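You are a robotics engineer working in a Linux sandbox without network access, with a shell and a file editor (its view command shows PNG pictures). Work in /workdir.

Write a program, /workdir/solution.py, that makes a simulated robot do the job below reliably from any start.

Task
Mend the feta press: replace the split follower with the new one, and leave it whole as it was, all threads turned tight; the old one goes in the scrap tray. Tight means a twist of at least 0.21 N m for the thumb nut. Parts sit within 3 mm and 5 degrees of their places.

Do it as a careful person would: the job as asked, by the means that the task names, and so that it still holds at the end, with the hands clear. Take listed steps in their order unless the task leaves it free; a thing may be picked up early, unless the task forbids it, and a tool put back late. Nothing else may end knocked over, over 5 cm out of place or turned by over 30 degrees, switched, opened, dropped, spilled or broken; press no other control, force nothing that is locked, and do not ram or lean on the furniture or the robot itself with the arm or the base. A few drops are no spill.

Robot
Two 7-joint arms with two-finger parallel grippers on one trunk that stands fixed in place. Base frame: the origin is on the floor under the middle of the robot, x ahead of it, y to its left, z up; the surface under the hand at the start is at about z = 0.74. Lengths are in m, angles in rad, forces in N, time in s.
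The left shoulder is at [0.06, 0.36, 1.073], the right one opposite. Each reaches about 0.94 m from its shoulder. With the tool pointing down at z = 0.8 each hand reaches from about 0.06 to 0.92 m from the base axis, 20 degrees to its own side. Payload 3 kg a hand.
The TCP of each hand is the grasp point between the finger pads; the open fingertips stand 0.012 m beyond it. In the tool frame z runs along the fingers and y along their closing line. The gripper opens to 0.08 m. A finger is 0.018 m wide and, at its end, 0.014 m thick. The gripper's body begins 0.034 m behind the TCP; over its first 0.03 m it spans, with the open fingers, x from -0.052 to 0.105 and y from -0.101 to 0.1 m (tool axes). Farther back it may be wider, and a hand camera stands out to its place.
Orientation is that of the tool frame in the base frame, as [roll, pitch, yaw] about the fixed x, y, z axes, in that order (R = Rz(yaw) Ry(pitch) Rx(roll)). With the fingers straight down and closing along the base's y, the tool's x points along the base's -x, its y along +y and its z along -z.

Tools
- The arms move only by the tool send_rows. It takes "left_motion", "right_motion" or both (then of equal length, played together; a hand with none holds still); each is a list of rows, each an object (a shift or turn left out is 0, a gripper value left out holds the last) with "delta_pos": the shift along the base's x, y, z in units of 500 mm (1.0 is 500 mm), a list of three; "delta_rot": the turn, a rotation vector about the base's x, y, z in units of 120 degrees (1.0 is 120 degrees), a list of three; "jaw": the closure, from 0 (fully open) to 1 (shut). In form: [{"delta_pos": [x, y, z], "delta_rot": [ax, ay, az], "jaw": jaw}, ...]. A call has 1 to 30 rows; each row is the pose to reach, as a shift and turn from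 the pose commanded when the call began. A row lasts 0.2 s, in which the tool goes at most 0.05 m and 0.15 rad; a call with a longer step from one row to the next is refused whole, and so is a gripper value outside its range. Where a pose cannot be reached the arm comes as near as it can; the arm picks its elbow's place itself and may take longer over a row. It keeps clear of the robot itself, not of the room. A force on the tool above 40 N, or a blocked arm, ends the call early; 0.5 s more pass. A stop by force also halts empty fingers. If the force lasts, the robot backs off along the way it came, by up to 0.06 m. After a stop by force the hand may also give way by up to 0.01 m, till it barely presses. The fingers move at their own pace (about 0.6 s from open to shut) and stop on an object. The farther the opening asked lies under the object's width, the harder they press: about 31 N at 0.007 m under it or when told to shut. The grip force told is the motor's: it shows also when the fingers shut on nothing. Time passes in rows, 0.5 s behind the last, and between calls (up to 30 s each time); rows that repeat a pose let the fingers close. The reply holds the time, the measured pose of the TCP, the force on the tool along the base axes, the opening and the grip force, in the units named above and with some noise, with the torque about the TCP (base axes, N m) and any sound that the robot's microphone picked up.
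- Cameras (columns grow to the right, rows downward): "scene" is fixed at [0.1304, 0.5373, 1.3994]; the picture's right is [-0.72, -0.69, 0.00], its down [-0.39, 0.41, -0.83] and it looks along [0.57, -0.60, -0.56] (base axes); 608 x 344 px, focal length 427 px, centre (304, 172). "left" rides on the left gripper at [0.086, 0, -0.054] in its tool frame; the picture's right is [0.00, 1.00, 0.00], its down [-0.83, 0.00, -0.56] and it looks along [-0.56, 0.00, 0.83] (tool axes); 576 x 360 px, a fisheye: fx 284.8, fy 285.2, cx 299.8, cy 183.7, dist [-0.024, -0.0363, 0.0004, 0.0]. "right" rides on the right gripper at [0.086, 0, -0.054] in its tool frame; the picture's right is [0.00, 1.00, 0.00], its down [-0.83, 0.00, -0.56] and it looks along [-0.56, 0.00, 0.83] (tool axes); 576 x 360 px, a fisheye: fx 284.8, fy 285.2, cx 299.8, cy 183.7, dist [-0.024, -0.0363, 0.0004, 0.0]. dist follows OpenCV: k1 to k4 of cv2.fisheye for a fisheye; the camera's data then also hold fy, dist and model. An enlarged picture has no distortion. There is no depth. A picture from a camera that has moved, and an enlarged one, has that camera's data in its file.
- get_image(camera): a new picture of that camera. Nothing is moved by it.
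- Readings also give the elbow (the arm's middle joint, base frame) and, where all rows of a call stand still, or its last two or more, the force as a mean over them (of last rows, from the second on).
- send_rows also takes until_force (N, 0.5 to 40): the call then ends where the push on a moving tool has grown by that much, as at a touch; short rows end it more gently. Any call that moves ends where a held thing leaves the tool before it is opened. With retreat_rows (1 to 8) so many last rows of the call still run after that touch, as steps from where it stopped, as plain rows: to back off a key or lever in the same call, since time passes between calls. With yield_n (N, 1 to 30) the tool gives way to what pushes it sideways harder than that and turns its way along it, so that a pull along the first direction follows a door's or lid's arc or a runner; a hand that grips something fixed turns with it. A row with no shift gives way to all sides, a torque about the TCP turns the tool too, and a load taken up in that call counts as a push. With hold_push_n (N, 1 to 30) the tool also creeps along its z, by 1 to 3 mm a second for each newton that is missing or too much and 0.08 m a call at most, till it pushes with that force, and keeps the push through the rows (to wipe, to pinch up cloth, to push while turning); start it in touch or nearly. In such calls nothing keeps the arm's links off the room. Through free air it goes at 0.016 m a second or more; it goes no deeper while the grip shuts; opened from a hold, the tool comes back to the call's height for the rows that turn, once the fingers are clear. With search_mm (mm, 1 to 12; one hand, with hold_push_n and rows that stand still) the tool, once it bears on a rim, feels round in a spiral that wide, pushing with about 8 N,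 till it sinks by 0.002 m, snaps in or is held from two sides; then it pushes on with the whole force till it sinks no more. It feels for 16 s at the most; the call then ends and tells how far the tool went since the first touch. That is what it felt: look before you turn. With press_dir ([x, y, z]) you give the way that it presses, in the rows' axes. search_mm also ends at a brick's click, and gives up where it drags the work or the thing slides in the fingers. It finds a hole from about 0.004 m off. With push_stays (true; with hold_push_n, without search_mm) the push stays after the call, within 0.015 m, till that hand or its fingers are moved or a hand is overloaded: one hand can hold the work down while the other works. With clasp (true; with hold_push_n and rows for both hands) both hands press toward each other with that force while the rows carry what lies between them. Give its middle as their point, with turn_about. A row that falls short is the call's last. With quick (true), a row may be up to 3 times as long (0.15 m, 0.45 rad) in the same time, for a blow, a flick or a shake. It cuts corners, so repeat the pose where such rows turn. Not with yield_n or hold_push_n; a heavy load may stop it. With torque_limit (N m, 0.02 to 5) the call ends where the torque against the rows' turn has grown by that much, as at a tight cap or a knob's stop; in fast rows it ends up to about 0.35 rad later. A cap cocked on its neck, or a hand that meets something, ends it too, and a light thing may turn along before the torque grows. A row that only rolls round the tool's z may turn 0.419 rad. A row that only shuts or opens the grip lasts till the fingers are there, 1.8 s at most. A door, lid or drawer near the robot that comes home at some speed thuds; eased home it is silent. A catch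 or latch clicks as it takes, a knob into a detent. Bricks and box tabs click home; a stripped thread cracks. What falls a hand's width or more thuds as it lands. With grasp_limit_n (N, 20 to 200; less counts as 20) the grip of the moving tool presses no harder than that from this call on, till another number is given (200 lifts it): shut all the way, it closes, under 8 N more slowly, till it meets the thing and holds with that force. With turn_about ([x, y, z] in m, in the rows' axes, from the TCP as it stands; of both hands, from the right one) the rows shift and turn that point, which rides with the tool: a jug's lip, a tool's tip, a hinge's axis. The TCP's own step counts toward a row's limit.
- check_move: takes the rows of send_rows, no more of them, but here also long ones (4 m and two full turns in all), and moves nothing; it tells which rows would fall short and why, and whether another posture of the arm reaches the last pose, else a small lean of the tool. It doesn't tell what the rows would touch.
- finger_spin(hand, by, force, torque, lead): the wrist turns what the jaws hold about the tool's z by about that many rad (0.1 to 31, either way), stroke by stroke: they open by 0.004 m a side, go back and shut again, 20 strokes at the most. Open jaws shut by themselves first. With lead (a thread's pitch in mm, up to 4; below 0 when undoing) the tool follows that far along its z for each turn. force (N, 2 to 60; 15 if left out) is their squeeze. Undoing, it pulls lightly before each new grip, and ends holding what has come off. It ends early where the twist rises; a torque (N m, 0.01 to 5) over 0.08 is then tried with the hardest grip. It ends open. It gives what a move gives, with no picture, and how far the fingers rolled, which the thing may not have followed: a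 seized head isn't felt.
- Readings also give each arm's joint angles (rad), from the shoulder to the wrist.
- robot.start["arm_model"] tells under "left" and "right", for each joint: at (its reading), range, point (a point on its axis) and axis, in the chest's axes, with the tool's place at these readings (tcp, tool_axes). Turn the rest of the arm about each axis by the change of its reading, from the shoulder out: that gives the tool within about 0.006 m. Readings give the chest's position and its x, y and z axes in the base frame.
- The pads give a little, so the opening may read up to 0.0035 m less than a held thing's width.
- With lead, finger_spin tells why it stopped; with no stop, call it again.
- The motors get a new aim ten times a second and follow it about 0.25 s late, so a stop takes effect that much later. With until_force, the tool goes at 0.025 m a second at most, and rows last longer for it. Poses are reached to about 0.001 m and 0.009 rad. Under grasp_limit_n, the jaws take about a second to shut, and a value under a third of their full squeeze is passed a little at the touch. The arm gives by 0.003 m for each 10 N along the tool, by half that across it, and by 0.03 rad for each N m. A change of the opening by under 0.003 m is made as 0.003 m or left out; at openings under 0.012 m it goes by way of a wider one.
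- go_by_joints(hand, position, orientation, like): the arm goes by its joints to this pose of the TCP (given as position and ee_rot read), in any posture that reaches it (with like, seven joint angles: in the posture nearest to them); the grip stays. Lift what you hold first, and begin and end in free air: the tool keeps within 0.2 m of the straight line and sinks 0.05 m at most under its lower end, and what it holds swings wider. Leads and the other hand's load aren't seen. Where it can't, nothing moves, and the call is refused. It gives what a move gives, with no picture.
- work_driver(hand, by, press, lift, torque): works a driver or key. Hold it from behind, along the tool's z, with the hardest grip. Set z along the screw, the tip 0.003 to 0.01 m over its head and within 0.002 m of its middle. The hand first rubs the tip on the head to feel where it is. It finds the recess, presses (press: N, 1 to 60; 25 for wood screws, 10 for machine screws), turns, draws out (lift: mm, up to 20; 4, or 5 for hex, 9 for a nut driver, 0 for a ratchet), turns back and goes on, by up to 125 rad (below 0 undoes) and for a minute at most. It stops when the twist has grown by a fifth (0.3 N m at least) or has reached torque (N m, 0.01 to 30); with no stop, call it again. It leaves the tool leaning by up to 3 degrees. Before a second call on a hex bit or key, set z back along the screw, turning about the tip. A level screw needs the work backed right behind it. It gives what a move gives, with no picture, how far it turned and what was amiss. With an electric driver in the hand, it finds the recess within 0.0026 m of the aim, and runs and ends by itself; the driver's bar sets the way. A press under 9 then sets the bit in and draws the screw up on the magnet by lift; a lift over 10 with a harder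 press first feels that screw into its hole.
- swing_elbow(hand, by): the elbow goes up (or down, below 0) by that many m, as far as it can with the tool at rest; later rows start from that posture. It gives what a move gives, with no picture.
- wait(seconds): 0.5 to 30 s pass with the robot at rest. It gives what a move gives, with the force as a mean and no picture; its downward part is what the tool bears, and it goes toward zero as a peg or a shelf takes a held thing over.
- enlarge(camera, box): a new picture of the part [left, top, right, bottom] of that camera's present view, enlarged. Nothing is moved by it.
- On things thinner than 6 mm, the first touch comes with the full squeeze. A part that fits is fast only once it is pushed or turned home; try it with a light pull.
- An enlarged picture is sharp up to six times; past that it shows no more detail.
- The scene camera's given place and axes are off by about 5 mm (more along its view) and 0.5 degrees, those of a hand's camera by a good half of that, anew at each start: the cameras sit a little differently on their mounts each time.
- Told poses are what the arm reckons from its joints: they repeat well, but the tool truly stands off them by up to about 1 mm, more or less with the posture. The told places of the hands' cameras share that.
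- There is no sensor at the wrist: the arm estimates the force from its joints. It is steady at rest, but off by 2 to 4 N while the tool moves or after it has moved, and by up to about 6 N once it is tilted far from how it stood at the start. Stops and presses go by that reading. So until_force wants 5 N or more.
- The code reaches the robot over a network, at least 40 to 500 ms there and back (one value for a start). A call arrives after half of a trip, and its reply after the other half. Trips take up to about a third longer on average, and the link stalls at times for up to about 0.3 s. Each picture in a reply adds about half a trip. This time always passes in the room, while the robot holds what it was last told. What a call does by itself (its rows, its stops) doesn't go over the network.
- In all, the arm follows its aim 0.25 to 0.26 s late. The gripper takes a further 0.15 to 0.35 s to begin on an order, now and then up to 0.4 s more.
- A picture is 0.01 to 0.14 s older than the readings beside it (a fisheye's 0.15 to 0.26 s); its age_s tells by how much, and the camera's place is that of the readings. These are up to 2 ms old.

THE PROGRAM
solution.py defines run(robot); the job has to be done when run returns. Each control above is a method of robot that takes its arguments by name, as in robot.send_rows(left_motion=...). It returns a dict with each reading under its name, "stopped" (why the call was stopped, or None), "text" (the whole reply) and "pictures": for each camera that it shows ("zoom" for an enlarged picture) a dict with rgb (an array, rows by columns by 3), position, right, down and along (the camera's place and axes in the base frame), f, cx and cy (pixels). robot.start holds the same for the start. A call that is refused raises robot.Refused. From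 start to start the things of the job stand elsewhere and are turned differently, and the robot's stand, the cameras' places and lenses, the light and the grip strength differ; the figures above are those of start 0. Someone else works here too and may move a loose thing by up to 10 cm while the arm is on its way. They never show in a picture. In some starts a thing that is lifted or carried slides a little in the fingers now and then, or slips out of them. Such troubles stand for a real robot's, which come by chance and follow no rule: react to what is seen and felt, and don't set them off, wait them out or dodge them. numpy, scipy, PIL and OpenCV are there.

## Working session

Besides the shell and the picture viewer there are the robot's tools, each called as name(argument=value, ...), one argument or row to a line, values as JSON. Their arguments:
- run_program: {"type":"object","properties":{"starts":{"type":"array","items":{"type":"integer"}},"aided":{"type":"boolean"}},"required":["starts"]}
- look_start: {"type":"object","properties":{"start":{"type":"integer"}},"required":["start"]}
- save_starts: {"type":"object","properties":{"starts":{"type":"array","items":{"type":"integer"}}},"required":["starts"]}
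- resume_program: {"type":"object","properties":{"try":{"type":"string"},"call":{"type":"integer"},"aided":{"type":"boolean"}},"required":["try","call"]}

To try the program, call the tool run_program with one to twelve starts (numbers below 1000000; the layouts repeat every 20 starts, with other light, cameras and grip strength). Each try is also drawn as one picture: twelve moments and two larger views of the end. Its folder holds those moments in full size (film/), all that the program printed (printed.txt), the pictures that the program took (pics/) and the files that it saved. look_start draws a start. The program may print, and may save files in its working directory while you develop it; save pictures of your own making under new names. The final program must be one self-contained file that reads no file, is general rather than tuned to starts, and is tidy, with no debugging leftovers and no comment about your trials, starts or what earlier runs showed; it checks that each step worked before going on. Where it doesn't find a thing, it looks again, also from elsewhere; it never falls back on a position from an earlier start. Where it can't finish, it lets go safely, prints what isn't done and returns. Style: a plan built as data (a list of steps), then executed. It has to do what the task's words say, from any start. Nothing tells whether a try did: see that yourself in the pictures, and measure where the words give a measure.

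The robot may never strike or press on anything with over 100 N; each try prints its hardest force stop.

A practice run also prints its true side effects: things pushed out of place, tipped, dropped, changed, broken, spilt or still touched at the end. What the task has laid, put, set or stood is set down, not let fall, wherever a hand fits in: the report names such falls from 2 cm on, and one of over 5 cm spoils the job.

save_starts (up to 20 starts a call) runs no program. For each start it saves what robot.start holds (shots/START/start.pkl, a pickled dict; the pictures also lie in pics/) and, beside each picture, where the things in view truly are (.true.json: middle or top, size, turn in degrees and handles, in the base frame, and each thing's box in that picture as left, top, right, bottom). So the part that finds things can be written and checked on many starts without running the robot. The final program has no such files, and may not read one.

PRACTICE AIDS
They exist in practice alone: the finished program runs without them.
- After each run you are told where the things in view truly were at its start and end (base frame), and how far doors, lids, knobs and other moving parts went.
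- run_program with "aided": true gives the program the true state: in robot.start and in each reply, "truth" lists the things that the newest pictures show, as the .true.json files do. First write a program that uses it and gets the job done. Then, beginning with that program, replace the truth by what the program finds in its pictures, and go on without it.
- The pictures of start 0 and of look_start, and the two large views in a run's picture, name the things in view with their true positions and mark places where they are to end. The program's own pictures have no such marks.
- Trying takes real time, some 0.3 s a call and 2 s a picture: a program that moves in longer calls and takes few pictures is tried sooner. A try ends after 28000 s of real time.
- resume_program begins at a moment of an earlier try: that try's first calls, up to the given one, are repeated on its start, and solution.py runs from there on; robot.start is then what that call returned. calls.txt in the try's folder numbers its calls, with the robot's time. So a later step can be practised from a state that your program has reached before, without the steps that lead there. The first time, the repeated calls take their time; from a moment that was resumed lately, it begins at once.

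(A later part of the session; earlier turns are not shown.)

```bash
cd /workdir; ls; ls src runs; wc -l src/* clean.py dev.py chaos.py; cat build.sh
```

```text
aided1.py
aided2.py
build.sh
chaos.py
clean.py
dev.py
exp1.py
fake.py
head1.py
lib.py
m.py
mont.py
mounts.pkl
pics
pl.sh
runs
shots
solution.py
src
src_v1
start0
sub.py
t1.py
t2.py
t3.py
t4.py
t5.py
t6.py
t7.py
t8.py
t8b.py
t9.py
tab.py
v
vis.py
runs:
002_start0
003_start0
004_start0
005_start0
006_start0
007_start1
008_start12
008_start15
008_start18
008_start2
009_start1
009_start12
009_start15
009_start18
009_start2
009_start3
010_start12
010_start15
010_start18
010_start2
010_start4
010_start5
010_start6
010_start7
011_start1
011_start12
011_start15
011_start2
012_start0
012_start1
012_start10
012_start11
012_start13
012_start14
012_start16
012_start17
012_start19
012_start3
012_start8
012_start9

src:
a_head.py
b_shapes.py
c_models.py
d_vision.py
e_arm.py
f_scene.py
g_job.py
h_plan.py
    76 src/a_head.py
   115 src/b_shapes.py
    46 src/c_models.py
   125 src/d_vision.py
   195 src/e_arm.py
   183 src/f_scene.py
   500 src/g_job.py
    56 src/h_plan.py
  1296 clean.py
    94 dev.py
    33 chaos.py
  2719 total
cd /workdir; cat src/[a-h]_*.py > clean.py; if [ "$1" = clean ]; then cp clean.py solution.py; else cat clean.py dev.py > solution.py; fi; python3 -c "import solution" && python3 -m pyflakes clean.py 2>/dev/null; wc -l solution.py
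```

```bash
cd /workdir; cat src/g_job.py
```

```text
# ---------------------------------------------------------------- the work

PITCH = 1.25 * MM
STROKE = 5 * np.pi / 4
NUT_OPENING = NUT.width + 12 * MM
TIGHT = 0.21
TOUCH = 6
YAWS = np.arange(-2.0, 1.05, 0.1)
LEANS = (-0.45, -0.2, 0.0, 0.25, 0.5, 0.8)
CALIBRATION_VIEWS = [(2.1, 0.025, 0), (0.7, 0.025, 0), (-0.7, 0.025, 0), (-2.1, 0.025, 0),
                     (-1.0, 0.08, 0.04), (1.0, 0.14, -0.04)]
LOOKOUTS = [(0, 0, 0), (0, 0, -1.6), (0, 0, 0.9), (0, 0, -3.0), (0, 1, 0), (0, -1, 0), (-1, 0, 0), (-1, 1, 0),
            (-1, -1, 0), (1, 0, 0), (1, 1, 0), (1, -1, 0), (0, 2, 0), (0, -2, 0)]
PROBES = [(0, 0), (-1, 0), (1, 0), (0, 1), (0, -1), (0, 0), (-2, 0), (2, 0),
          (1.4, 1.4), (-1.4, -1.4), (1.4, -1.4), (-1.4, 1.4)]


class Job:
    def __init__(self, robot):
        self.scene = Scene()
        self.arms = {hand: Arm(robot, hand) for hand in SIDES}
        self.arm = self.arms["left"]
        self.blocked = []

    # -------- getting about

    def cruise(self, arm):
        """The least height of the TCP at which the hand and its load pass over everything."""
        return self.scene.top + 0.02 + max(FINGERTIP, arm.held.kind.grip if arm.held else 0)

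    def travel(self, arm, target, opening=None):
        """Go up, across and down to the target."""
        turning = np.linalg.norm(rotvec(target.R @ arm.aim.R.T)) > 0.1
        if turning or gap(arm.aim.p, target.p) > 0.015:
            if arm.aim.p[2] < self.cruise(arm) - MM:
                arm.rise(self.cruise(arm) - arm.aim.p[2])
            if target.p[2] < self.cruise(arm) - MM:
                arm.move(Pose(at_height(target.p, self.cruise(arm)), target.R), opening)
                opening = None
        arm.move(target, opening)

    def rest(self, arm):
        home = Pose(np.array([0.42, arm.side * 0.46, 1.05]), down())
        if gap(arm.aim.p, home.p) > 0.01:
            self.travel(arm, home)

    def use(self, arm):
        """Make room for this arm."""
        for other in self.arms.values():
            if other is not arm:
                self.rest(other)
        self.arm = arm
        return arm

    def nearest(self, *points):
        return min(self.arms.values(), key=lambda arm: max(gap(arm.shoulder, point) for point in points))

    # -------- choosing how to hold the hand

    @staticmethod
    def wide(thing):
        return thing.kind.width + 0.02

    def room(self, thing, tool):
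        """How far the hand, open for this thing, stays from all others on its way down to this pose."""
        return self.scene.clearance(tool(hand_points(self.wide(thing))), thing)

    def merit(self, arm, thing, tool):
        """How well the hand works at this pose: with room round it, its wrist in reach and not wound up."""
        room, yaw = self.room(thing, tool), arm.side * heading(tool)
        strain = max(0.0, gap(tool(-0.2 * UP), arm.shoulder) - REACH) + (1.05 < yaw < 2.6)
        return 10 * min(room, 0.005) + min(room, 0.02) - 0.003 * abs(yaw) - 10 * strain

    def grip_pose(self, thing, yaw, lean=0.0):
        """The tool's pose, near this yaw, for holding the thing with the fingertips clear of the ground."""
        lengthwise = thing.pose.R[:, 1 if thing.kind is BAR else 2]
        if np.hypot(*lengthwise[:2]) > TOPPLED:
            yaw += wrap(np.arctan2(lengthwise[1], lengthwise[0]) - yaw, np.pi)
        point = thing.pose(thing.kind.grip * UP)
        lowest = self.scene.floor(point, thing) + FINGERTIP * np.cos(lean) + (9 * abs(np.sin(lean)) + 1.5) * MM
        return Pose(at_height(point, max(point[2], lowest)), down(yaw, lean))

    def best_grip(self, arm, thing):
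        """The yaw and lean to take the thing at: along its axis, as far as there is room for that."""
        def merit(attitude):
            tool = self.grip_pose(thing, *attitude)
            askew = np.arccos(np.clip(-tool.R[:, 2] @ thing.pose.R[:, 2], -1, 1))
            return self.merit(arm, thing, tool) - 0.1 * askew

        yaw, lean = max(grid(arm.side * YAWS, [0.0] if thing.seated else LEANS), key=merit)
        return heading(self.grip_pose(thing, yaw)), lean

    @staticmethod
    def carrying(arm, place, yaw):
        """The tool's pose, near this yaw, that stands the held thing at the place, as upright as the hand can."""
        kind, (x, y, z) = arm.held.kind, arm.grip.R[:, 2]
        rotation = down(yaw)
        if z > 0 or np.hypot(x, y) > (0.005 if kind is BAR else 0.025):
            lean = np.clip(np.arctan2(x, -z), LEANS[0], LEANS[-1])
            rotation = rotation @ spin([-y, 0, 0]) @ spin([0, lean, 0])
        if kind is BAR:
            rotation = turn(wrap(place.yaw - Pose(place.p, rotation @ arm.grip.R).yaw, np.pi)) @ rotation
        return Pose(place.p + kind.shape.depth(rotation @ arm.grip.R) * UP - rotation @ arm.grip.p, rotation)

    def best_yaw(self, arm, place):
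        """The yaw at which to put the held thing at the place."""
        tools = [self.carrying(arm, place, yaw) for yaw in arm.side * YAWS]
        return heading(max(tools, key=lambda tool: self.merit(arm, arm.held, tool)))

    # -------- finding things

    def find(self, arm, thing):
        """Look for a thing that isn't where it was thought to be, from one place after another."""
        scene = self.scene
        if thing.seated:
            self.find(arm, scene.base)
            if thing.name not in scene.parts or scene.gauge(arm, thing, reach=0.02):
                return
        behind = -0.03 if arm.held and arm.held.kind is FOLLOWER else 0.06
        last = thing.pose
        for ahead, aside, wound in LOOKOUTS:
            centre, yaw = last.p + 0.16 * np.array([ahead, aside, 0]), arm.side * wound
            lookout = arm.within_reach(at_height(centre - turn(yaw)[:, 0] * behind, self.cruise(arm) + 0.06))
            if lookout[0] > 0.25:
                self.travel(arm, Pose(lookout, down(yaw)), None if arm.held else FULL_OPENING)
                if scene.seek(arm, thing, centre, 0.13, last.yaw):
                    thing.seated = False
                    return
        thing.astray = True
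        raise Trouble(f"the {thing.name} was not found")

    def stays(self, arm, thing):
        """Look at the thing: is it still where the hand is making for?"""
        before = thing.pose.p
        if not self.scene.gauge(arm, thing):
            self.find(arm, thing)
            return False
        return gap(before, thing.pose.p) < 4 * MM

    def hover(self, arm, point, offset, yaw):
        """Go to where the point lies at this offset in the tool's frame, as nearly as the arm reaches."""
        self.travel(arm, Pose(arm.within_reach(point - down(yaw) @ offset), down(yaw)))

    def sight(self, arm, thing, offset, yaw):
        """Measure a thing with its top at this offset from the tool, until it keeps its place."""
        for _ in range(5):
            self.hover(arm, thing.pose(thing.kind.height * UP), offset, yaw)
            if self.stays(arm, thing):
                return thing.pose.p
        raise Trouble(f"the {thing.name} could not be measured")

    # -------- taking and setting down

    def approach(self, arm, thing):
        """Bring the open fingers round the thing, following it if it has been moved."""
        for _ in range(6):
            if gap(arm.shoulder, thing.pose.p) > REACH + 0.02:
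                raise Trouble(f"the {thing.name} is out of the {arm.hand} hand's reach")
            attitude = self.best_grip(arm, thing)
            above = (thing.kind.height - thing.kind.grip + 0.04) * UP
            self.travel(arm, self.grip_pose(thing, *attitude).shifted(above), self.wide(thing))
            if not self.stays(arm, thing):
                continue
            if arm.go(self.grip_pose(thing, *attitude), step=0.005, until_force=8):
                arm.rise(0.03)
            elif self.stays(arm, thing):
                arm.settle(self.grip_pose(thing, *attitude), 0.6 * MM)
                return
            else:
                arm.rise(0.04)
        raise Trouble(f"the fingers did not get round the {thing.name}")

    @staticmethod
    def grasp(arm, thing):
        """Shut the fingers on the thing; returns its pose in the tool."""
        arm.fingers(0, grasp_limit_n=200)
        if abs(arm.opening - thing.kind.width) > 4 * MM:
            raise Trouble(f"the fingers missed the {thing.name}")
        grip = arm.tool.inverse() * thing.pose
        return grip.shifted([0, -grip(thing.kind.grip * UP)[1], 0])

    def pick(self, arm, thing):
        """Take the thing and lift it clear."""
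        fitted = gap(thing.pose.p, self.scene.seat_of(thing).p) < 0.01
        if fitted and thing.kind is NUT:
            arm.grip = self.unscrew(arm, thing)
        else:
            self.approach(arm, thing)
            arm.grip = self.grasp(arm, thing)
        arm.held, thing.seated, thing.astray = thing, False, False
        if fitted:
            arm.rise(max(0.0, self.entry(thing) + 0.008 - (arm.tool * arm.grip).p[2]), step=0.006)
        arm.rise(0.015, step=0.01)
        self.check_hold(arm)

    def check_hold(self, arm):
        if not self.scene.gauge_held(arm):
            arm.pause()
            raise Trouble(f"the {arm.held.name} is not in the hand as it should be")

    @staticmethod
    def lower(arm, target, step=2 * MM, force=TOUCH, beyond=3 * MM):
        """Lower the held thing until it bears; returns how far above the target that was."""
        arm.go(target.shifted(-beyond * UP), step=step, until_force=force)
        return arm.tool.p[2] - target.p[2]

    def release(self, arm):
        thing, arm.held = arm.held, None
        thing.pose, thing.astray = arm.tool * arm.grip, True
        arm.fingers(self.wide(thing) - 4 * MM)
        arm.rise(thing.kind.height - thing.kind.grip + 0.04, step=0.02)

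    def set_down(self, arm, place):
        thing, yaw = arm.held, self.best_yaw(arm, place)
        self.travel(arm, self.carrying(arm, place, yaw).shifted(0.03 * UP))
        self.scene.gauge_held(arm)
        target = self.carrying(arm, place, yaw)
        arm.go(target.shifted(8 * MM * UP), step=0.005, until_force=8)
        if not any(self.lower(arm, target) < 5 * MM for _ in range(2)):
            self.blocked.append(place.p)
            raise Trouble(f"something is in the way under the {thing.name}")
        self.release(arm)
        if thing.pose.tilt > TOPPLED or not self.scene.gauge(arm, thing):
            raise Trouble(f"the {thing.name} is not yet seen to stand upright")
        thing.astray = False

    def berth(self, arm):
        """A free place for the held thing on the table in front of the board."""
        thing, board = arm.held, self.scene.board.pose
        front = BOARD.shape.solids[0].half[0] + 0.04 + np.min(thing.kind.shape.solids[0].half)
        wish = np.clip(board.inverse()(self.scene.base.pose.p)[1] + thing.berth, -0.3, 0.34)
        outline = thing.kind.shape.outline(Pose(np.zeros(3)), -UP)[0]
        for nearer, aside in sorted(grid(np.arange(0, 0.11, 0.02), np.arange(-0.3, 0.31, 0.02)), key=np.linalg.norm):
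            place = board * Pose(np.array([-front - nearer, wish + aside, 0.0]))
            if (gap(place.p, arm.shoulder) < REACH - 0.02 and all(gap(place.p, p) > 0.05 for p in self.blocked)
                    and self.scene.clearance(place(outline), thing) > 0.03
                    and self.room(thing, self.carrying(arm, place, self.best_yaw(arm, place))) > 0.012):
                return place
        raise Trouble(f"there is no free place for the {thing.name}")

    def fetch(self, thing, goal):
        """Get the thing squarely into a hand that reaches the goal, by way of the table if need be."""
        for _ in range(3):
            arm = self.nearest(thing.pose.p, goal)
            if max(gap(arm.shoulder, thing.pose.p), gap(arm.shoulder, goal)) > REACH:
                arm, thing.berth = self.nearest(thing.pose.p), 0.0
            self.pick(self.use(arm), thing)
            if gap(arm.shoulder, goal) <= REACH and arm.grip.tilt > np.pi - 0.15:
                return arm
            self.set_down(arm, self.berth(arm))
        raise Trouble(f"the {thing.name} cannot be brought to its place")

    # -------- fitting parts

    def entry(self, thing):
        """The height at which the part's foot meets the hoop or the studs."""
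        return self.scene.base.pose.p[2] + (self.scene.hoop.seat[2] + HOOP.height if thing.kind is FOLLOWER
                                            else BASE.height)

    def measure_seat(self, arm, thing, yaw):
        """Where the held part has to go, from a look at the hoop or the studs beside it."""
        scene, above = self.scene, self.cruise(arm) - self.entry(thing)
        if thing.kind is FOLLOWER:
            return Pose(self.sight(arm, scene.hoop, [0.05, 0, above], yaw))
        if thing.kind is BAR:
            beside = np.sign(down(yaw)[0, 1]) * 0.045
            left, right = [self.sight(arm, stud, [0.03, beside, above], yaw) for stud in scene.studs.values()]
            if abs(gap(left, right) - 2 * STUD_SPAN * MM) > 2.5 * MM:
                raise Trouble("the press was moved between the looks at its studs")
            scene.put(scene.base, Pose(at_height((left + right) / 2, scene.base.pose.p[2]),
                                       turn(np.arctan2(right[0] - left[0], left[1] - right[1]))))
            return scene.seat_of(thing)
        stud = min(scene.studs.values(), key=lambda stud: gap(stud.seat, thing.seat))
        tip = self.sight(arm, stud, [0, 0, thing.kind.grip + 0.022], yaw)
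        return Pose(at_height(tip, scene.landing_of(thing).p[2]))

    def insert(self, arm, seat, yaw):
        """Lower the held part into its seat; where it lands on the rim, try a little to the side."""
        thing = arm.held
        depth = self.entry(thing) - seat.p[2]
        for probe in PROBES:
            self.check_hold(arm)
            target = self.carrying(arm, seat.shifted(turn(yaw) @ [*probe, 0] * 1.2 * MM), yaw)
            over = target.shifted((depth + 3 * MM) * UP)
            if gap(arm.aim.p, over.p) > 5 * MM:
                arm.move(Pose(at_height(over.p, arm.aim.p[2]), over.R))
            arm.settle(over)
            arm.go(target.shifted(max(0, depth - 8 * MM) * UP), step=MM, until_force=TOUCH)
            left = arm.tool.p[2] - target.p[2]
            for force in (TOUCH, 10):
                if 2 * MM < left < depth - 2.5 * MM:
                    left = self.lower(arm, target, 3 * MM, force, 0.0 if thing.kind is SPACER else 3 * MM)
            if left <= 2 * MM:
                return
            arm.move(Pose(at_height(arm.aim.p, over.p[2]), arm.aim.R), step=0.006)
        raise Trouble(f"the {thing.name} does not go into its place")

    def centre_follower(self, arm):
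        """Nudge the follower, and the loose hoop with it, to the middle of the base."""
        offset = at_height(self.scene.base.pose.p - (arm.tool * arm.grip).p, 0)
        if MM < np.linalg.norm(offset) < 5 * MM:
            arm.go(arm.aim.shifted(offset + MM * UP), step=MM, until_force=TOUCH)

    # -------- turning nuts

    def ring(self, arm, nut, wound):
        """Stand the open fingers round the nut, the wrist wound so far from its middle; returns the nut's rise.

        The hand keeps its axis from stroke to stroke, since the loose press would follow every correction.
        """
        if gap(arm.aim.p, nut.pose.p) > 4 * MM or arm.aim.p[2] > nut.pose.p[2] + 0.025:
            self.approach(arm, nut)
        if arm.roll(arm.middle_yaw + wound - arm.yaw, opening=NUT_OPENING):
            raise Trouble(f"the hand was stopped while going round the {nut.name}")
        if not self.stays(arm, nut):
            raise Trouble(f"the {nut.name} has been moved")
        too_low = nut.pose.p[2] + NUT.grip - arm.aim.p[2]
        if abs(too_low) > 1.5 * MM:
            arm.rise(too_low)
        return nut.pose.p[2] - self.scene.seat_of(nut).p[2]

    @staticmethod
    def stroke(arm, by, opening=None, **options):
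        """Turn the nut, following the thread."""
        return arm.roll(by, by * PITCH / (2 * np.pi), opening, **options)

    def unscrew(self, arm, nut):
        """Turn the nut past the end of its thread, till a light pull finds it free; returns its pose in the tool."""
        spare = 0
        for _ in range(18):
            spare = 2 if self.ring(arm, nut, -STROKE / 2) < THREAD_LENGTH - 0.8 * MM else spare - 1
            grip = self.grasp(arm, nut)
            if spare < 0:
                gripped, slack = arm.aim, arm.steady("force")
                arm.rise(4 * MM, step=2 * MM)
                if slack - arm.steady("force") < 5:
                    return grip
                arm.move(gripped)
            self.stroke(arm, STROKE)
        raise Trouble(f"the {nut.name} does not come off its thread")

    def wring(self, arm):
        """Turn the nut on in small steps till it stops and its corners begin to part the fingers.

        Returns the twist that it bore then, read as the fingers open; 0 if it has not stopped yet.
        """
        arm.fingers(0, grasp_limit_n=30)
        narrowest = arm.opening
        for _ in range(40):
            self.stroke(arm, -0.08)
            narrowest = min(narrowest, arm.opening)
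            if arm.opening > narrowest + 0.45 * MM:
                loaded = arm.steady("wrist_torque")
                arm.fingers(NUT_OPENING)
                return loaded - arm.steady("wrist_torque")
        return 0.0

    @staticmethod
    def leave_nut(arm):
        arm.fingers(NUT_OPENING)
        arm.rise(0.04)

    # -------- the steps of the plan

    def survey(self):
        scene = self.scene
        for spread, height in ((0.2, 1.1), (0.16, 1.2), (0.3, 1.05)):
            for arm in self.arms.values():
                self.travel(arm, Pose(np.array([0.45, arm.side * spread, height]), down()), FULL_OPENING)
            for arm in self.arms.values():
                if scene.board.pose is None:
                    scene.seek(arm, scene.board, np.array([0.62, 0, TABLE]), (0.14, 0.26), spread=0.25)
            if scene.board.pose is None:
                continue
            wanted = [(scene.base, "left right", (0.1, 0.25)), (scene.tray, "left right", (0.13, 0.35)),
                      (scene.parts["new follower"], "right left", (0.15, 0.35))]
            for thing, hands, reach in wanted:
                for hand in hands.split():
                    if thing.pose is None:
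                        scene.seek(self.arms[hand], thing, scene.board.pose.p, reach, scene.board.pose.yaw)
            if all(thing.pose is not None for thing, _, _ in wanted):
                return
        raise Trouble("the board, the press, the tray and the new follower were not all found")

    def calibrate(self, hand):
        """Find how the hand's camera sits on its mount, from views all round the nearer nut."""
        arm, nut = self.use(self.arms[hand]), self.scene.parts[f"{hand} nut"]
        self.sight(arm, nut, [0, 0, 0.04], 0.0)
        middle, crown = arm.middle_yaw, NUT.height * UP
        views, crowns = [], []
        for wound, height, aside in CALIBRATION_VIEWS:
            rotation = down(middle + wound)
            arm.move(Pose(nut.pose.p + crown - rotation @ [0, aside, height], rotation))
            seen = self.scene.measure(arm, nut, [Pose(nut.pose.p)], [0.01, 0.01, 0.01, 0, 0, 0], 0.015)
            if seen:
                views.append(seen[0])
                crowns.append(seen[1].pose.p + crown)
        if len(views) < len(CALIBRATION_VIEWS) - 1:
            raise Trouble(f"the {nut.name} was not seen from all sides")
        nut.pose = Pose(arm.calibrate(views, crowns, self.scene.seat_of(nut).p[2] + NUT.height) - crown)
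        self.scene.gauge(arm, self.scene.base)

    def take_off(self, name):
        thing = self.scene.parts[name]
        if thing.seated:
            arm = self.use(self.nearest(thing.pose.p))
            self.pick(arm, thing)
            self.set_down(arm, self.berth(arm))

    def scrap(self, name):
        thing, tray = self.scene.parts[name], self.scene.tray
        arm = self.fetch(thing, tray.pose.p)
        self.sight(arm, tray, [0.04, 0, self.cruise(arm) - tray.pose.p[2] - TRAY.height], 0.0)
        self.set_down(arm, Pose(at_height(tray.pose.p, self.scene.floor(tray.pose.p, thing))))
        if not self.scene.gauge(arm, tray) or gap(tray.pose.p, thing.pose.p) > 0.022:
            raise Trouble(f"the {name} is not in the tray")

    def put_on(self, name):
        scene, thing = self.scene, self.scene.parts[name]
        if thing.seated:
            return
        arm = self.fetch(thing, scene.seat_of(thing).p)
        yaw = self.best_yaw(arm, scene.seat_of(thing))
        seat = self.measure_seat(arm, thing, yaw)
        if thing.kind is FOLLOWER:
            scene.gauge(arm, scene.base)
            yaw = self.best_yaw(arm, seat)
        self.insert(arm, seat, yaw)
        if thing.kind is FOLLOWER:
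            self.centre_follower(arm)
        self.release(arm)
        if not self.confirm_seat(arm, thing, thing.pose):
            raise Trouble(f"the {name} does not sit in its place")

    def confirm_seat(self, arm, thing, guess):
        """Look whether the part sits in its place on the press, and note it."""
        thing.seated = True
        thing.seated = self.scene.gauge(arm, thing, guess) and self.scene.sits(thing)
        thing.astray = not thing.seated
        return thing.seated

    def run_down(self, name, short):
        """Screw the nut on until it stands so far short of its seat."""
        nut = self.scene.parts[name]
        self.put_on(name)
        arm = self.use(self.nearest(nut.pose.p))
        for count in range(16):
            rise = self.ring(arm, nut, STROKE / 2)
            if count == 5 and rise > THREAD_LENGTH - 1.5 * MM:
                nut.seated = False
                break
            by = (rise - short) / PITCH * 2 * np.pi
            stopped = by > 0 and self.stroke(arm, -min(by, STROKE), 0, grasp_limit_n=30, torque_limit=0.5)
            if by < STROKE or (stopped and rise < 2.5 * MM):
                return self.leave_nut(arm)
        raise Trouble(f"the {name} does not run down its thread")

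    def tighten(self, name):
        nut = self.scene.parts[name]
        arm = self.use(self.nearest(nut.pose.p))
        for count in range(12):
            self.ring(arm, nut, STROKE / 2 - 0.3 * (count % 3))
            if self.wring(arm) > 1.2 * TIGHT:
                return self.leave_nut(arm)
        raise Trouble(f"the {name} does not get tight")

    def withdraw(self):
        for arm in self.arms.values():
            self.rest(arm)

    # -------- when a step fails

    def recover(self):
        """Set down what the working hand holds, lift it clear, and stand up whatever has fallen."""
        arm = self.arm
        arm.pause()
        if arm.held:
            self.set_down(arm, self.berth(arm))
        arm.go(arm.aim.shifted(max(0, self.cruise(arm) - arm.aim.p[2]) * UP), max(arm.opening, NUT_OPENING))
        for thing in self.scene.parts.values():
            if thing.astray:
                self.retrieve(thing)

    def retrieve(self, thing):
        """Find a fallen part and set it aside, turning it toward upright as far as the hand can lean."""
        scene, last = self.scene, thing.pose
        arm, landing = self.use(self.nearest(last.p)), scene.landing_of(thing)
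        if gap(last.p, landing.p) < 0.1:
            self.hover(arm, at_height(landing.p, scene.top), [0, 0, 0.04], 0.0)
            if self.confirm_seat(arm, thing, landing):
                return
        if thing.pose is last:
            self.find(arm, thing)
            arm = self.use(self.nearest(thing.pose.p))
            self.hover(arm, at_height(thing.middle, scene.top), [-0.03, 0, 0.04], 0.0)
            scene.identify(arm, thing, thing.pose)
        self.pick(arm, thing)
        self.set_down(arm, self.berth(arm))
```

```bash
cd /workdir; cat src/a_head.py src/b_shapes.py src/c_models.py src/d_vision.py
```

```text
"""Mend the feta press: swap its split follower for the new one and put it together again.

Parts are found by fitting the outlines of simple solid models to the edges in the hand
cameras' pictures. The job is the list PLAN at the end of this file; every step checks its result.
Lengths are in m, except in the part models, which are written in mm.
"""
from dataclasses import dataclass, field, replace

import cv2
import numpy as np
from scipy.spatial.transform import Rotation

cv2.setNumThreads(1)

MM = 0.001
UP = np.array([0.0, 0.0, 1.0])


class Trouble(Exception):
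    """A step did not work out; it may be tried again."""


def turn(yaw):
    return Rotation.from_rotvec(yaw * UP).as_matrix()


def rotvec(matrix):
    return Rotation.from_matrix(matrix).as_rotvec()


def spin(vector):
    return Rotation.from_rotvec(vector).as_matrix()


def wrap(angle, period=2 * np.pi):
    return (angle + period / 2) % period - period / 2


def gap(a, b):
    """Level distance between two points."""
    return float(np.hypot(a[0] - b[0], a[1] - b[1]))


def at_height(point, z):
    return np.array([point[0], point[1], z])


def grid(*ticks):
    return np.stack(np.meshgrid(*ticks), -1).reshape(-1, len(ticks))


@dataclass
class Pose:
    p: np.ndarray
    R: np.ndarray = field(default_factory=lambda: np.eye(3))

    def __call__(self, points):
        return np.asarray(points) @ self.R.T + self.p

    def __mul__(self, other):
        return Pose(self(other.p), self.R @ other.R)

    def inverse(self):
        return Pose(-self.R.T @ self.p, self.R.T)

    def shifted(self, by):
        return Pose(self.p + by, self.R)

    @property
    def yaw(self):
        return float(np.arctan2(self.R[1, 0], self.R[0, 0]))

    @property
    def tilt(self):
        return float(np.arccos(np.clip(self.R[2, 2], -1, 1)))


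# ---------------------------------------------------------------- models of the things

@dataclass
class Solid:
    """An upright cylinder (half is its radius) or box (half is a pair), in m; hollow if it has a wall."""
    centre: np.ndarray
    half: object
    z0: float
    z1: float
    drawn: bool = True
    wall: float = 0.0

    def blocks(self, points, eye, slack):
        """Which of the points this solid hides from the eye."""
        start = points - [*self.centre, 0.0]
        ray = eye - points
        ray = np.where(np.abs(ray) < 1e-9, 1e-9, ray)
        spans = [np.array([self.z0 + slack - start[:, 2], self.z1 - slack - start[:, 2]]) / ray[:, 2]]
        if np.isscalar(self.half):
            a = (ray[:, :2] ** 2).sum(1)
            b = (ray[:, :2] * start[:, :2]).sum(1)
            c = (start[:, :2] ** 2).sum(1) - (self.half - slack) ** 2
            root = np.sqrt(np.maximum(b * b - a * c, 0))
            spans.append(np.array([-b - root, -b + root]) / a)
        else:
            for k in (0, 1):
                half = self.half[k] - slack
                spans.append(np.array([-half - start[:, k], half - start[:, k]]) / ray[:, k])
        enter = np.max([s.min(0) for s in spans], 0)
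        leave = np.min([s.max(0) for s in spans], 0)
        hidden = np.minimum(leave, 1) > np.maximum(enter, 0)
        if self.wall:
            at_rim = points + ray * spans[0][1][:, None]
            hidden &= np.maximum(self.outside(points), self.outside(at_rim)) > -self.wall
        return hidden

    def outside(self, points):
        """Level distances of the points from the solid's footprint, below 0 inside it."""
        offset = np.abs(points[:, :2] - self.centre)
        return np.hypot(*offset.T) - self.half if np.isscalar(self.half) else (offset - self.half).max(1)

    def clearance(self, points):
        """How far the points pass beside the solid when they come down from above."""
        outside = self.outside(points[points[:, 2] < self.z1 + MM])
        return (np.maximum(outside, -outside - self.wall) if self.wall else outside).min(initial=1.0)

    def edges(self, eye, step):
        """Points and tangents along the edges and, for a cylinder, its two flanks as the eye sees them."""
        x, y = self.centre
        if np.isscalar(self.half):
            lines = [circle(x, y, z, self.half, step) for z in (self.z0, self.z1)]
            bearing = np.arctan2(eye[1] - y, eye[0] - x)
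            spread = np.arccos(min(1.0, self.half / max(gap(eye, self.centre), 1e-9)))
            feet = [(x + self.half * np.cos(a), y + self.half * np.sin(a))
                    for a in (bearing - spread, bearing + spread)]
        else:
            feet = [(x + i * self.half[0], y + j * self.half[1]) for i, j in ((1, 1), (1, -1), (-1, -1), (-1, 1))]
            lines = [segment((*feet[k - 1], z), (*feet[k], z), step) for k in range(4) for z in (self.z0, self.z1)]
        return lines + [segment((*foot, self.z0), (*foot, self.z1), step) for foot in feet]


def circle(x, y, z, radius, step):
    angles = np.linspace(0, 2 * np.pi, max(16, int(2 * np.pi * radius / step)), endpoint=False)
    cos, sin, zero = np.cos(angles), np.sin(angles), 0 * angles
    return np.c_[x + radius * cos, y + radius * sin, z + zero], np.c_[-sin, cos, zero]


def segment(a, b, step):
    a, b = np.array(a), np.array(b)
    length = np.linalg.norm(b - a)
    count = max(1, int(length / step))
    share = (np.arange(count)[:, None] + 0.5) / count
    return a + share * (b - a), np.tile((b - a) / length, (count, 1))


def cylinder(radius, z0, z1, y=0.0, drawn=True, wall=0.0):
    return Solid(np.array([0.0, y]) * MM, radius * MM, z0 * MM, z1 * MM, drawn, wall * MM)


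def box(length, width, z0, z1, y=0.0, wall=0.0):
    return Solid(np.array([0.0, y]) * MM, (length / 2 * MM, width / 2 * MM), z0 * MM, z1 * MM, True, wall * MM)


@dataclass
class Shape:
    """Solids, and rings (x, y, z, radius in mm) drawn on their faces; step is the outline's grain."""
    solids: list
    rings: list = field(default_factory=list)
    step: float = 1.5 * MM

    def outline(self, pose, eye, screens=(), coarse=1.0):
        """The edge points that the eye sees, with their tangents; screens are (shape, pose) in the way."""
        own_eye, step = pose.inverse()(eye), self.step * coarse
        lines = [line for solid in self.solids if solid.drawn for line in solid.edges(own_eye, step)]
        lines += [circle(*(np.array(ring) * MM), step / 2) for ring in self.rings]
        points, tangents = (np.vstack(column) for column in zip(*lines))
        seen = ~self.hides(points, own_eye, 0.15 * MM)
        points, tangents = pose(points[seen]), tangents[seen] @ pose.R.T
        for shape, place in screens:
            seen = ~shape.hides(place.inverse()(points), place.inverse()(eye), 0.15 * MM)
            points, tangents = points[seen], tangents[seen]
        return points, tangents

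    def hides(self, points, eye, slack):
        return np.any([solid.blocks(points, eye, slack) for solid in self.solids], 0)

    def depth(self, rotation):
        """How far the shape reaches below its origin when it is turned so."""
        return max(0.0, -self.outline(Pose(np.zeros(3), rotation), -UP, coarse=2.5)[0][:, 2].min())

    def solids_at(self, offset):
        return [replace(solid, centre=solid.centre + offset[:2], z0=solid.z0 + offset[2], z1=solid.z1 + offset[2])
                for solid in self.solids]


@dataclass(eq=False)
class Kind:
    """A sort of thing.

    period: the turn after which it looks the same, 0 if it is round. grip: the TCP's height over its foot.
    tips: the angles from upright at which it may come to rest after a fall.
    """
    shape: Shape
    height: float
    period: float = 0.0
    width: float = 0.0
    grip: float = 0.0
    tips: tuple = ()

    @property
    def grain(self):
        """The step of a search for it in a wide picture."""
        return 1.4 * self.shape.step

    def resting(self, point, rotation):
        """Its pose when it rests, turned so, with its middle over this point of the ground."""
        return Pose(point - at_height(rotation[:, 2] * self.height / 2, -self.shape.depth(rotation)), rotation)

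    def attitudes(self):
        """The ways in which it may lie other than upright."""
        return [turn(yaw) @ spin([0, tip, 0]) for tip in self.tips
                for yaw in np.linspace(0, 2 * np.pi, 1 if tip == np.pi else 16, endpoint=False)]


STUD_SPAN = 75
NUT = Kind(Shape([cylinder(15.9, 6.3, 15), cylinder(9, 0, 6.3), cylinder(14.6, 15, 15.9, drawn=False)],
                 [(0, 0, 16, 4.33), (0, 0, 16, 14.9), (0, 0, 0, 4.33)]),
           16 * MM, width=31 * MM, grip=14 * MM, tips=(np.pi / 2, np.pi))
SPACER = Kind(Shape([cylinder(11, 0.6, 19.6)], [(0, 0, 20, 4.6), (0, 0, 0, 4.6)]),
              20 * MM, width=22 * MM, grip=16 * MM, tips=(np.pi / 2,))
BAR = Kind(Shape([box(31.6, 196, 0, 16)], [(0, STUD_SPAN, 16, 5), (0, -STUD_SPAN, 16, 5)], 3 * MM),
           16 * MM, np.pi, width=32 * MM, grip=17 * MM)
FOLLOWER = Kind(Shape([cylinder(43.5, 1.5, 28.6), cylinder(14.8, 28.6, 88.8)], step=3 * MM),
                90 * MM, width=30 * MM, grip=78 * MM, tips=(np.pi / 2,))
HOOP = Kind(Shape([cylinder(47.9, 8, 60, wall=3.3)], [(0, 0, 60, 44.6)], 3 * MM), 60 * MM)
STUD = Kind(Shape([cylinder(4, -10, -1.5), cylinder(2.9, -1.5, -0.1, drawn=False)], [(0, 0, 0, 2.95)], 0.8 * MM), 0.0)
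BASE = Kind(Shape([box(130, 200, 0, 20), cylinder(3.8, 26, 157, y=STUD_SPAN), cylinder(3.8, 26, 157, y=-STUD_SPAN)],
                  step=4 * MM), 158 * MM, np.pi)
TRAY = Kind(Shape([box(138, 138, 0, 24.5, wall=5)], step=4 * MM), 25 * MM, np.pi / 2)
BOARD = Kind(Shape([box(260, 700, 0, 9), box(244, 684, 8.5, 9.1)], step=7 * MM), 9 * MM, np.pi)

# ---------------------------------------------------------------- seeing

@dataclass
class Fit:
    pose: Pose
    support: float


class View:
    """A picture with its camera; mount is the camera's shift and turn from where it is said to be."""

    def __init__(self, picture, mount=np.zeros(6)):
        self.picture = picture
        said = Pose(np.array(picture["position"]), np.array([picture[k] for k in ("right", "down", "along")]).T)
        self.camera = said * Pose(mount[:3], spin(mount[3:]))
        self.eye = self.camera.p
        self.slopes = {}

    def project(self, points):
        lens = self.picture
        x, y, z = np.moveaxis((points - self.eye) @ self.camera.R, -1, 0)
        if lens.get("model") == "fisheye":
            off_axis = np.maximum(np.hypot(x, y), 1e-9)
            angle = np.minimum(np.arctan2(off_axis, z), 1.4)
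            scale = angle * (1 + np.polyval([*lens["dist"][::-1], 0], angle * angle)) / off_axis
        else:
            scale = 1 / np.maximum(z, 1e-3)
        return np.stack([lens["cx"] + lens["f"] * x * scale, lens["cy"] + lens.get("fy", lens["f"]) * y * scale], -1)

    def pixel_size(self, point):
        own = self.camera.inverse()(point)
        return (np.linalg.norm(own) if self.picture.get("model") == "fisheye" else own[2]) / self.picture["f"]

    def inside(self, pixels, margin=3):
        height, width = self.picture["rgb"].shape[:2]
        return np.all((pixels > margin) & (pixels < [width - 1 - margin, height - 1 - margin]), -1)

    def colours(self, points):
        pixels = self.project(points)
        pixels = np.rint(pixels[self.inside(pixels)]).astype(int)
        return self.picture["rgb"][pixels[:, 1], pixels[:, 0]].astype(float)

    def edge_field(self, blur):
        """Per pixel: the colour gradient's structure tensor as (trace, xx - yy, 2 xy)."""
        blur = round(float(blur), 1)
        if blur not in self.slopes:
            lab = cv2.cvtColor(self.picture["rgb"].astype(np.float32) / 255, cv2.COLOR_RGB2Lab)
            lab = cv2.GaussianBlur(lab * np.float32([1.0, 1.5, 1.5]), (0, 0), blur)
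            gx, gy = (cv2.Sobel(lab, cv2.CV_32F, i, 1 - i, scale=np.hypot(blur, 1.2) / 8) for i in (1, 0))
            xx, yy, xy = (gx * gx).sum(2), (gy * gy).sum(2), (gx * gy).sum(2)
            self.slopes[blur] = np.dstack([xx + yy, xx - yy, 2 * xy])
        return self.slopes[blur]

    def sample(self, blur, pixels, normals):
        """Squared edge strength at the pixels: in all, and its excess along the normals over that across."""
        pixels = pixels.astype(np.float32)
        values = cv2.remap(self.edge_field(blur), pixels[..., 0], pixels[..., 1], cv2.INTER_LINEAR)
        nx, ny = normals[..., 0], normals[..., 1]
        return values[..., 0], values[..., 1] * (nx * nx - ny * ny) + values[..., 2] * 2 * nx * ny

    def trace(self, points, tangents):
        pixels = self.project(points)
        along = self.project(points + 0.1 * MM * tangents) - pixels
        along /= np.maximum(np.linalg.norm(along, axis=-1, keepdims=True), 1e-9)
        return pixels, along[..., ::-1] * [1, -1]

    def search(self, shape, guesses, reach, grain, screens=(), axes=np.eye(3)[:2], keep=3):
        """The best matches of the outline on a grid that reaches so far round each guess, along two axes."""
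        reach = np.broadcast_to(reach, 2)
        cells = np.ceil(reach / 0.03).astype(int)
        halves = reach / cells
        shifts = grid(*(np.linspace(-half, half, 2 * int(np.ceil(half / grain)) + 1) for half in halves)) @ axes
        middles = grid(*((2 * np.arange(n) + 1 - n) * half for n, half in zip(cells, halves))) @ axes
        blur = max(1.0, round(0.6 * grain / self.pixel_size(guesses[0].p)))
        found = []
        for guess in guesses:
            whole = len(shape.outline(guess, self.eye, coarse=2.5)[0])
            for middle in middles:
                pose = guess.shifted(middle)
                points, tangents = shape.outline(pose, self.eye, screens, coarse=2.5)
                pixels, normals = self.trace(points, tangents)
                if self.inside(pixels).sum() < 0.25 * whole:
                    continue
                energy, excess = self.sample(blur, self.project(points + shifts[:, None]), normals)
                match = (excess / (energy + 4.0)).sum(1) / max(len(points), 0.7 * whole)
                found.append((match.max(), pose.shifted(shifts[match.argmax()])))
        return [pose for _, pose in sorted(found, key=lambda item: -item[0])[:keep]]

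    def refine(self, shape, pose, freedom, slack, screens=(), axes=np.eye(3)):
        """Draw the outline onto the nearest edges. freedom: how far shifts and turns along axes may go."""
        freedom = np.array(freedom, float)
        free = freedom > 0
        blur = 1.0 if self.picture.get("model") == "fisheye" else 1.5
        first = max(2.5, slack / self.pixel_size(pose.p))
        moved, support = np.zeros(free.sum()), 0.0
        for reach in [*np.geomspace(first, 2.5, 5), 2.5]:
            points, tangents = shape.outline(pose, self.eye, screens)
            pixels, normals = self.trace(points, tangents)
            seen = self.inside(pixels)
            if seen.sum() < max(12, 0.4 * len(seen)):
                return Fit(pose, 0.0)
            points, pixels, normals = points[seen], pixels[seen], normals[seen]
            offsets = np.linspace(-reach - 1, reach + 1, 8 * int(reach) + 9)
            energy, excess = self.sample(blur, pixels[:, None] + offsets[:, None] * normals[:, None], normals[:, None])
            strength = np.sqrt(np.maximum(excess, 0))
            peaks = np.zeros(strength.shape)
            peaks[:, 1:-1] = (strength[:, 1:-1] >= strength[:, :-2]) & (strength[:, 1:-1] > strength[:, 2:])
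            clear = peaks * np.maximum(excess, 0) / (energy + 2.0)
            best = (clear * strength ** 0.3 * np.exp(-0.5 * (offsets / reach) ** 2)).argmax(1)
            miss, trust = offsets[best], clear[np.arange(len(best)), best]
            moves = [np.tile(a, (len(points), 1)) for a in axes] + [np.cross(a, points - pose.p) for a in axes]
            slope = np.stack([((self.project(points + 1e-4 * m) - pixels) * normals).sum(1) / 1e-4
                              for m, used in zip(moves, free) if used], 1)
            stiff, step = 1 / freedom[free] ** 2, np.zeros(free.sum())
            for _ in range(5):
                weight = 0.1 * trust / (1 + ((miss - slope @ step) / (0.45 * reach)) ** 2) ** 2
                step = np.linalg.solve(slope.T @ (weight[:, None] * slope) + np.diag(stiff),
                                       slope.T @ (weight * miss) - stiff * moved)
            moved += step
            change = np.zeros(6)
            change[free] = step
            pose = Pose(pose.p + change[:3] @ axes, spin(change[3:] @ axes) @ pose.R)
            support = float(np.mean(trust * (np.abs(miss - slope @ step) < 2.5)))
        return Fit(pose, support)
```

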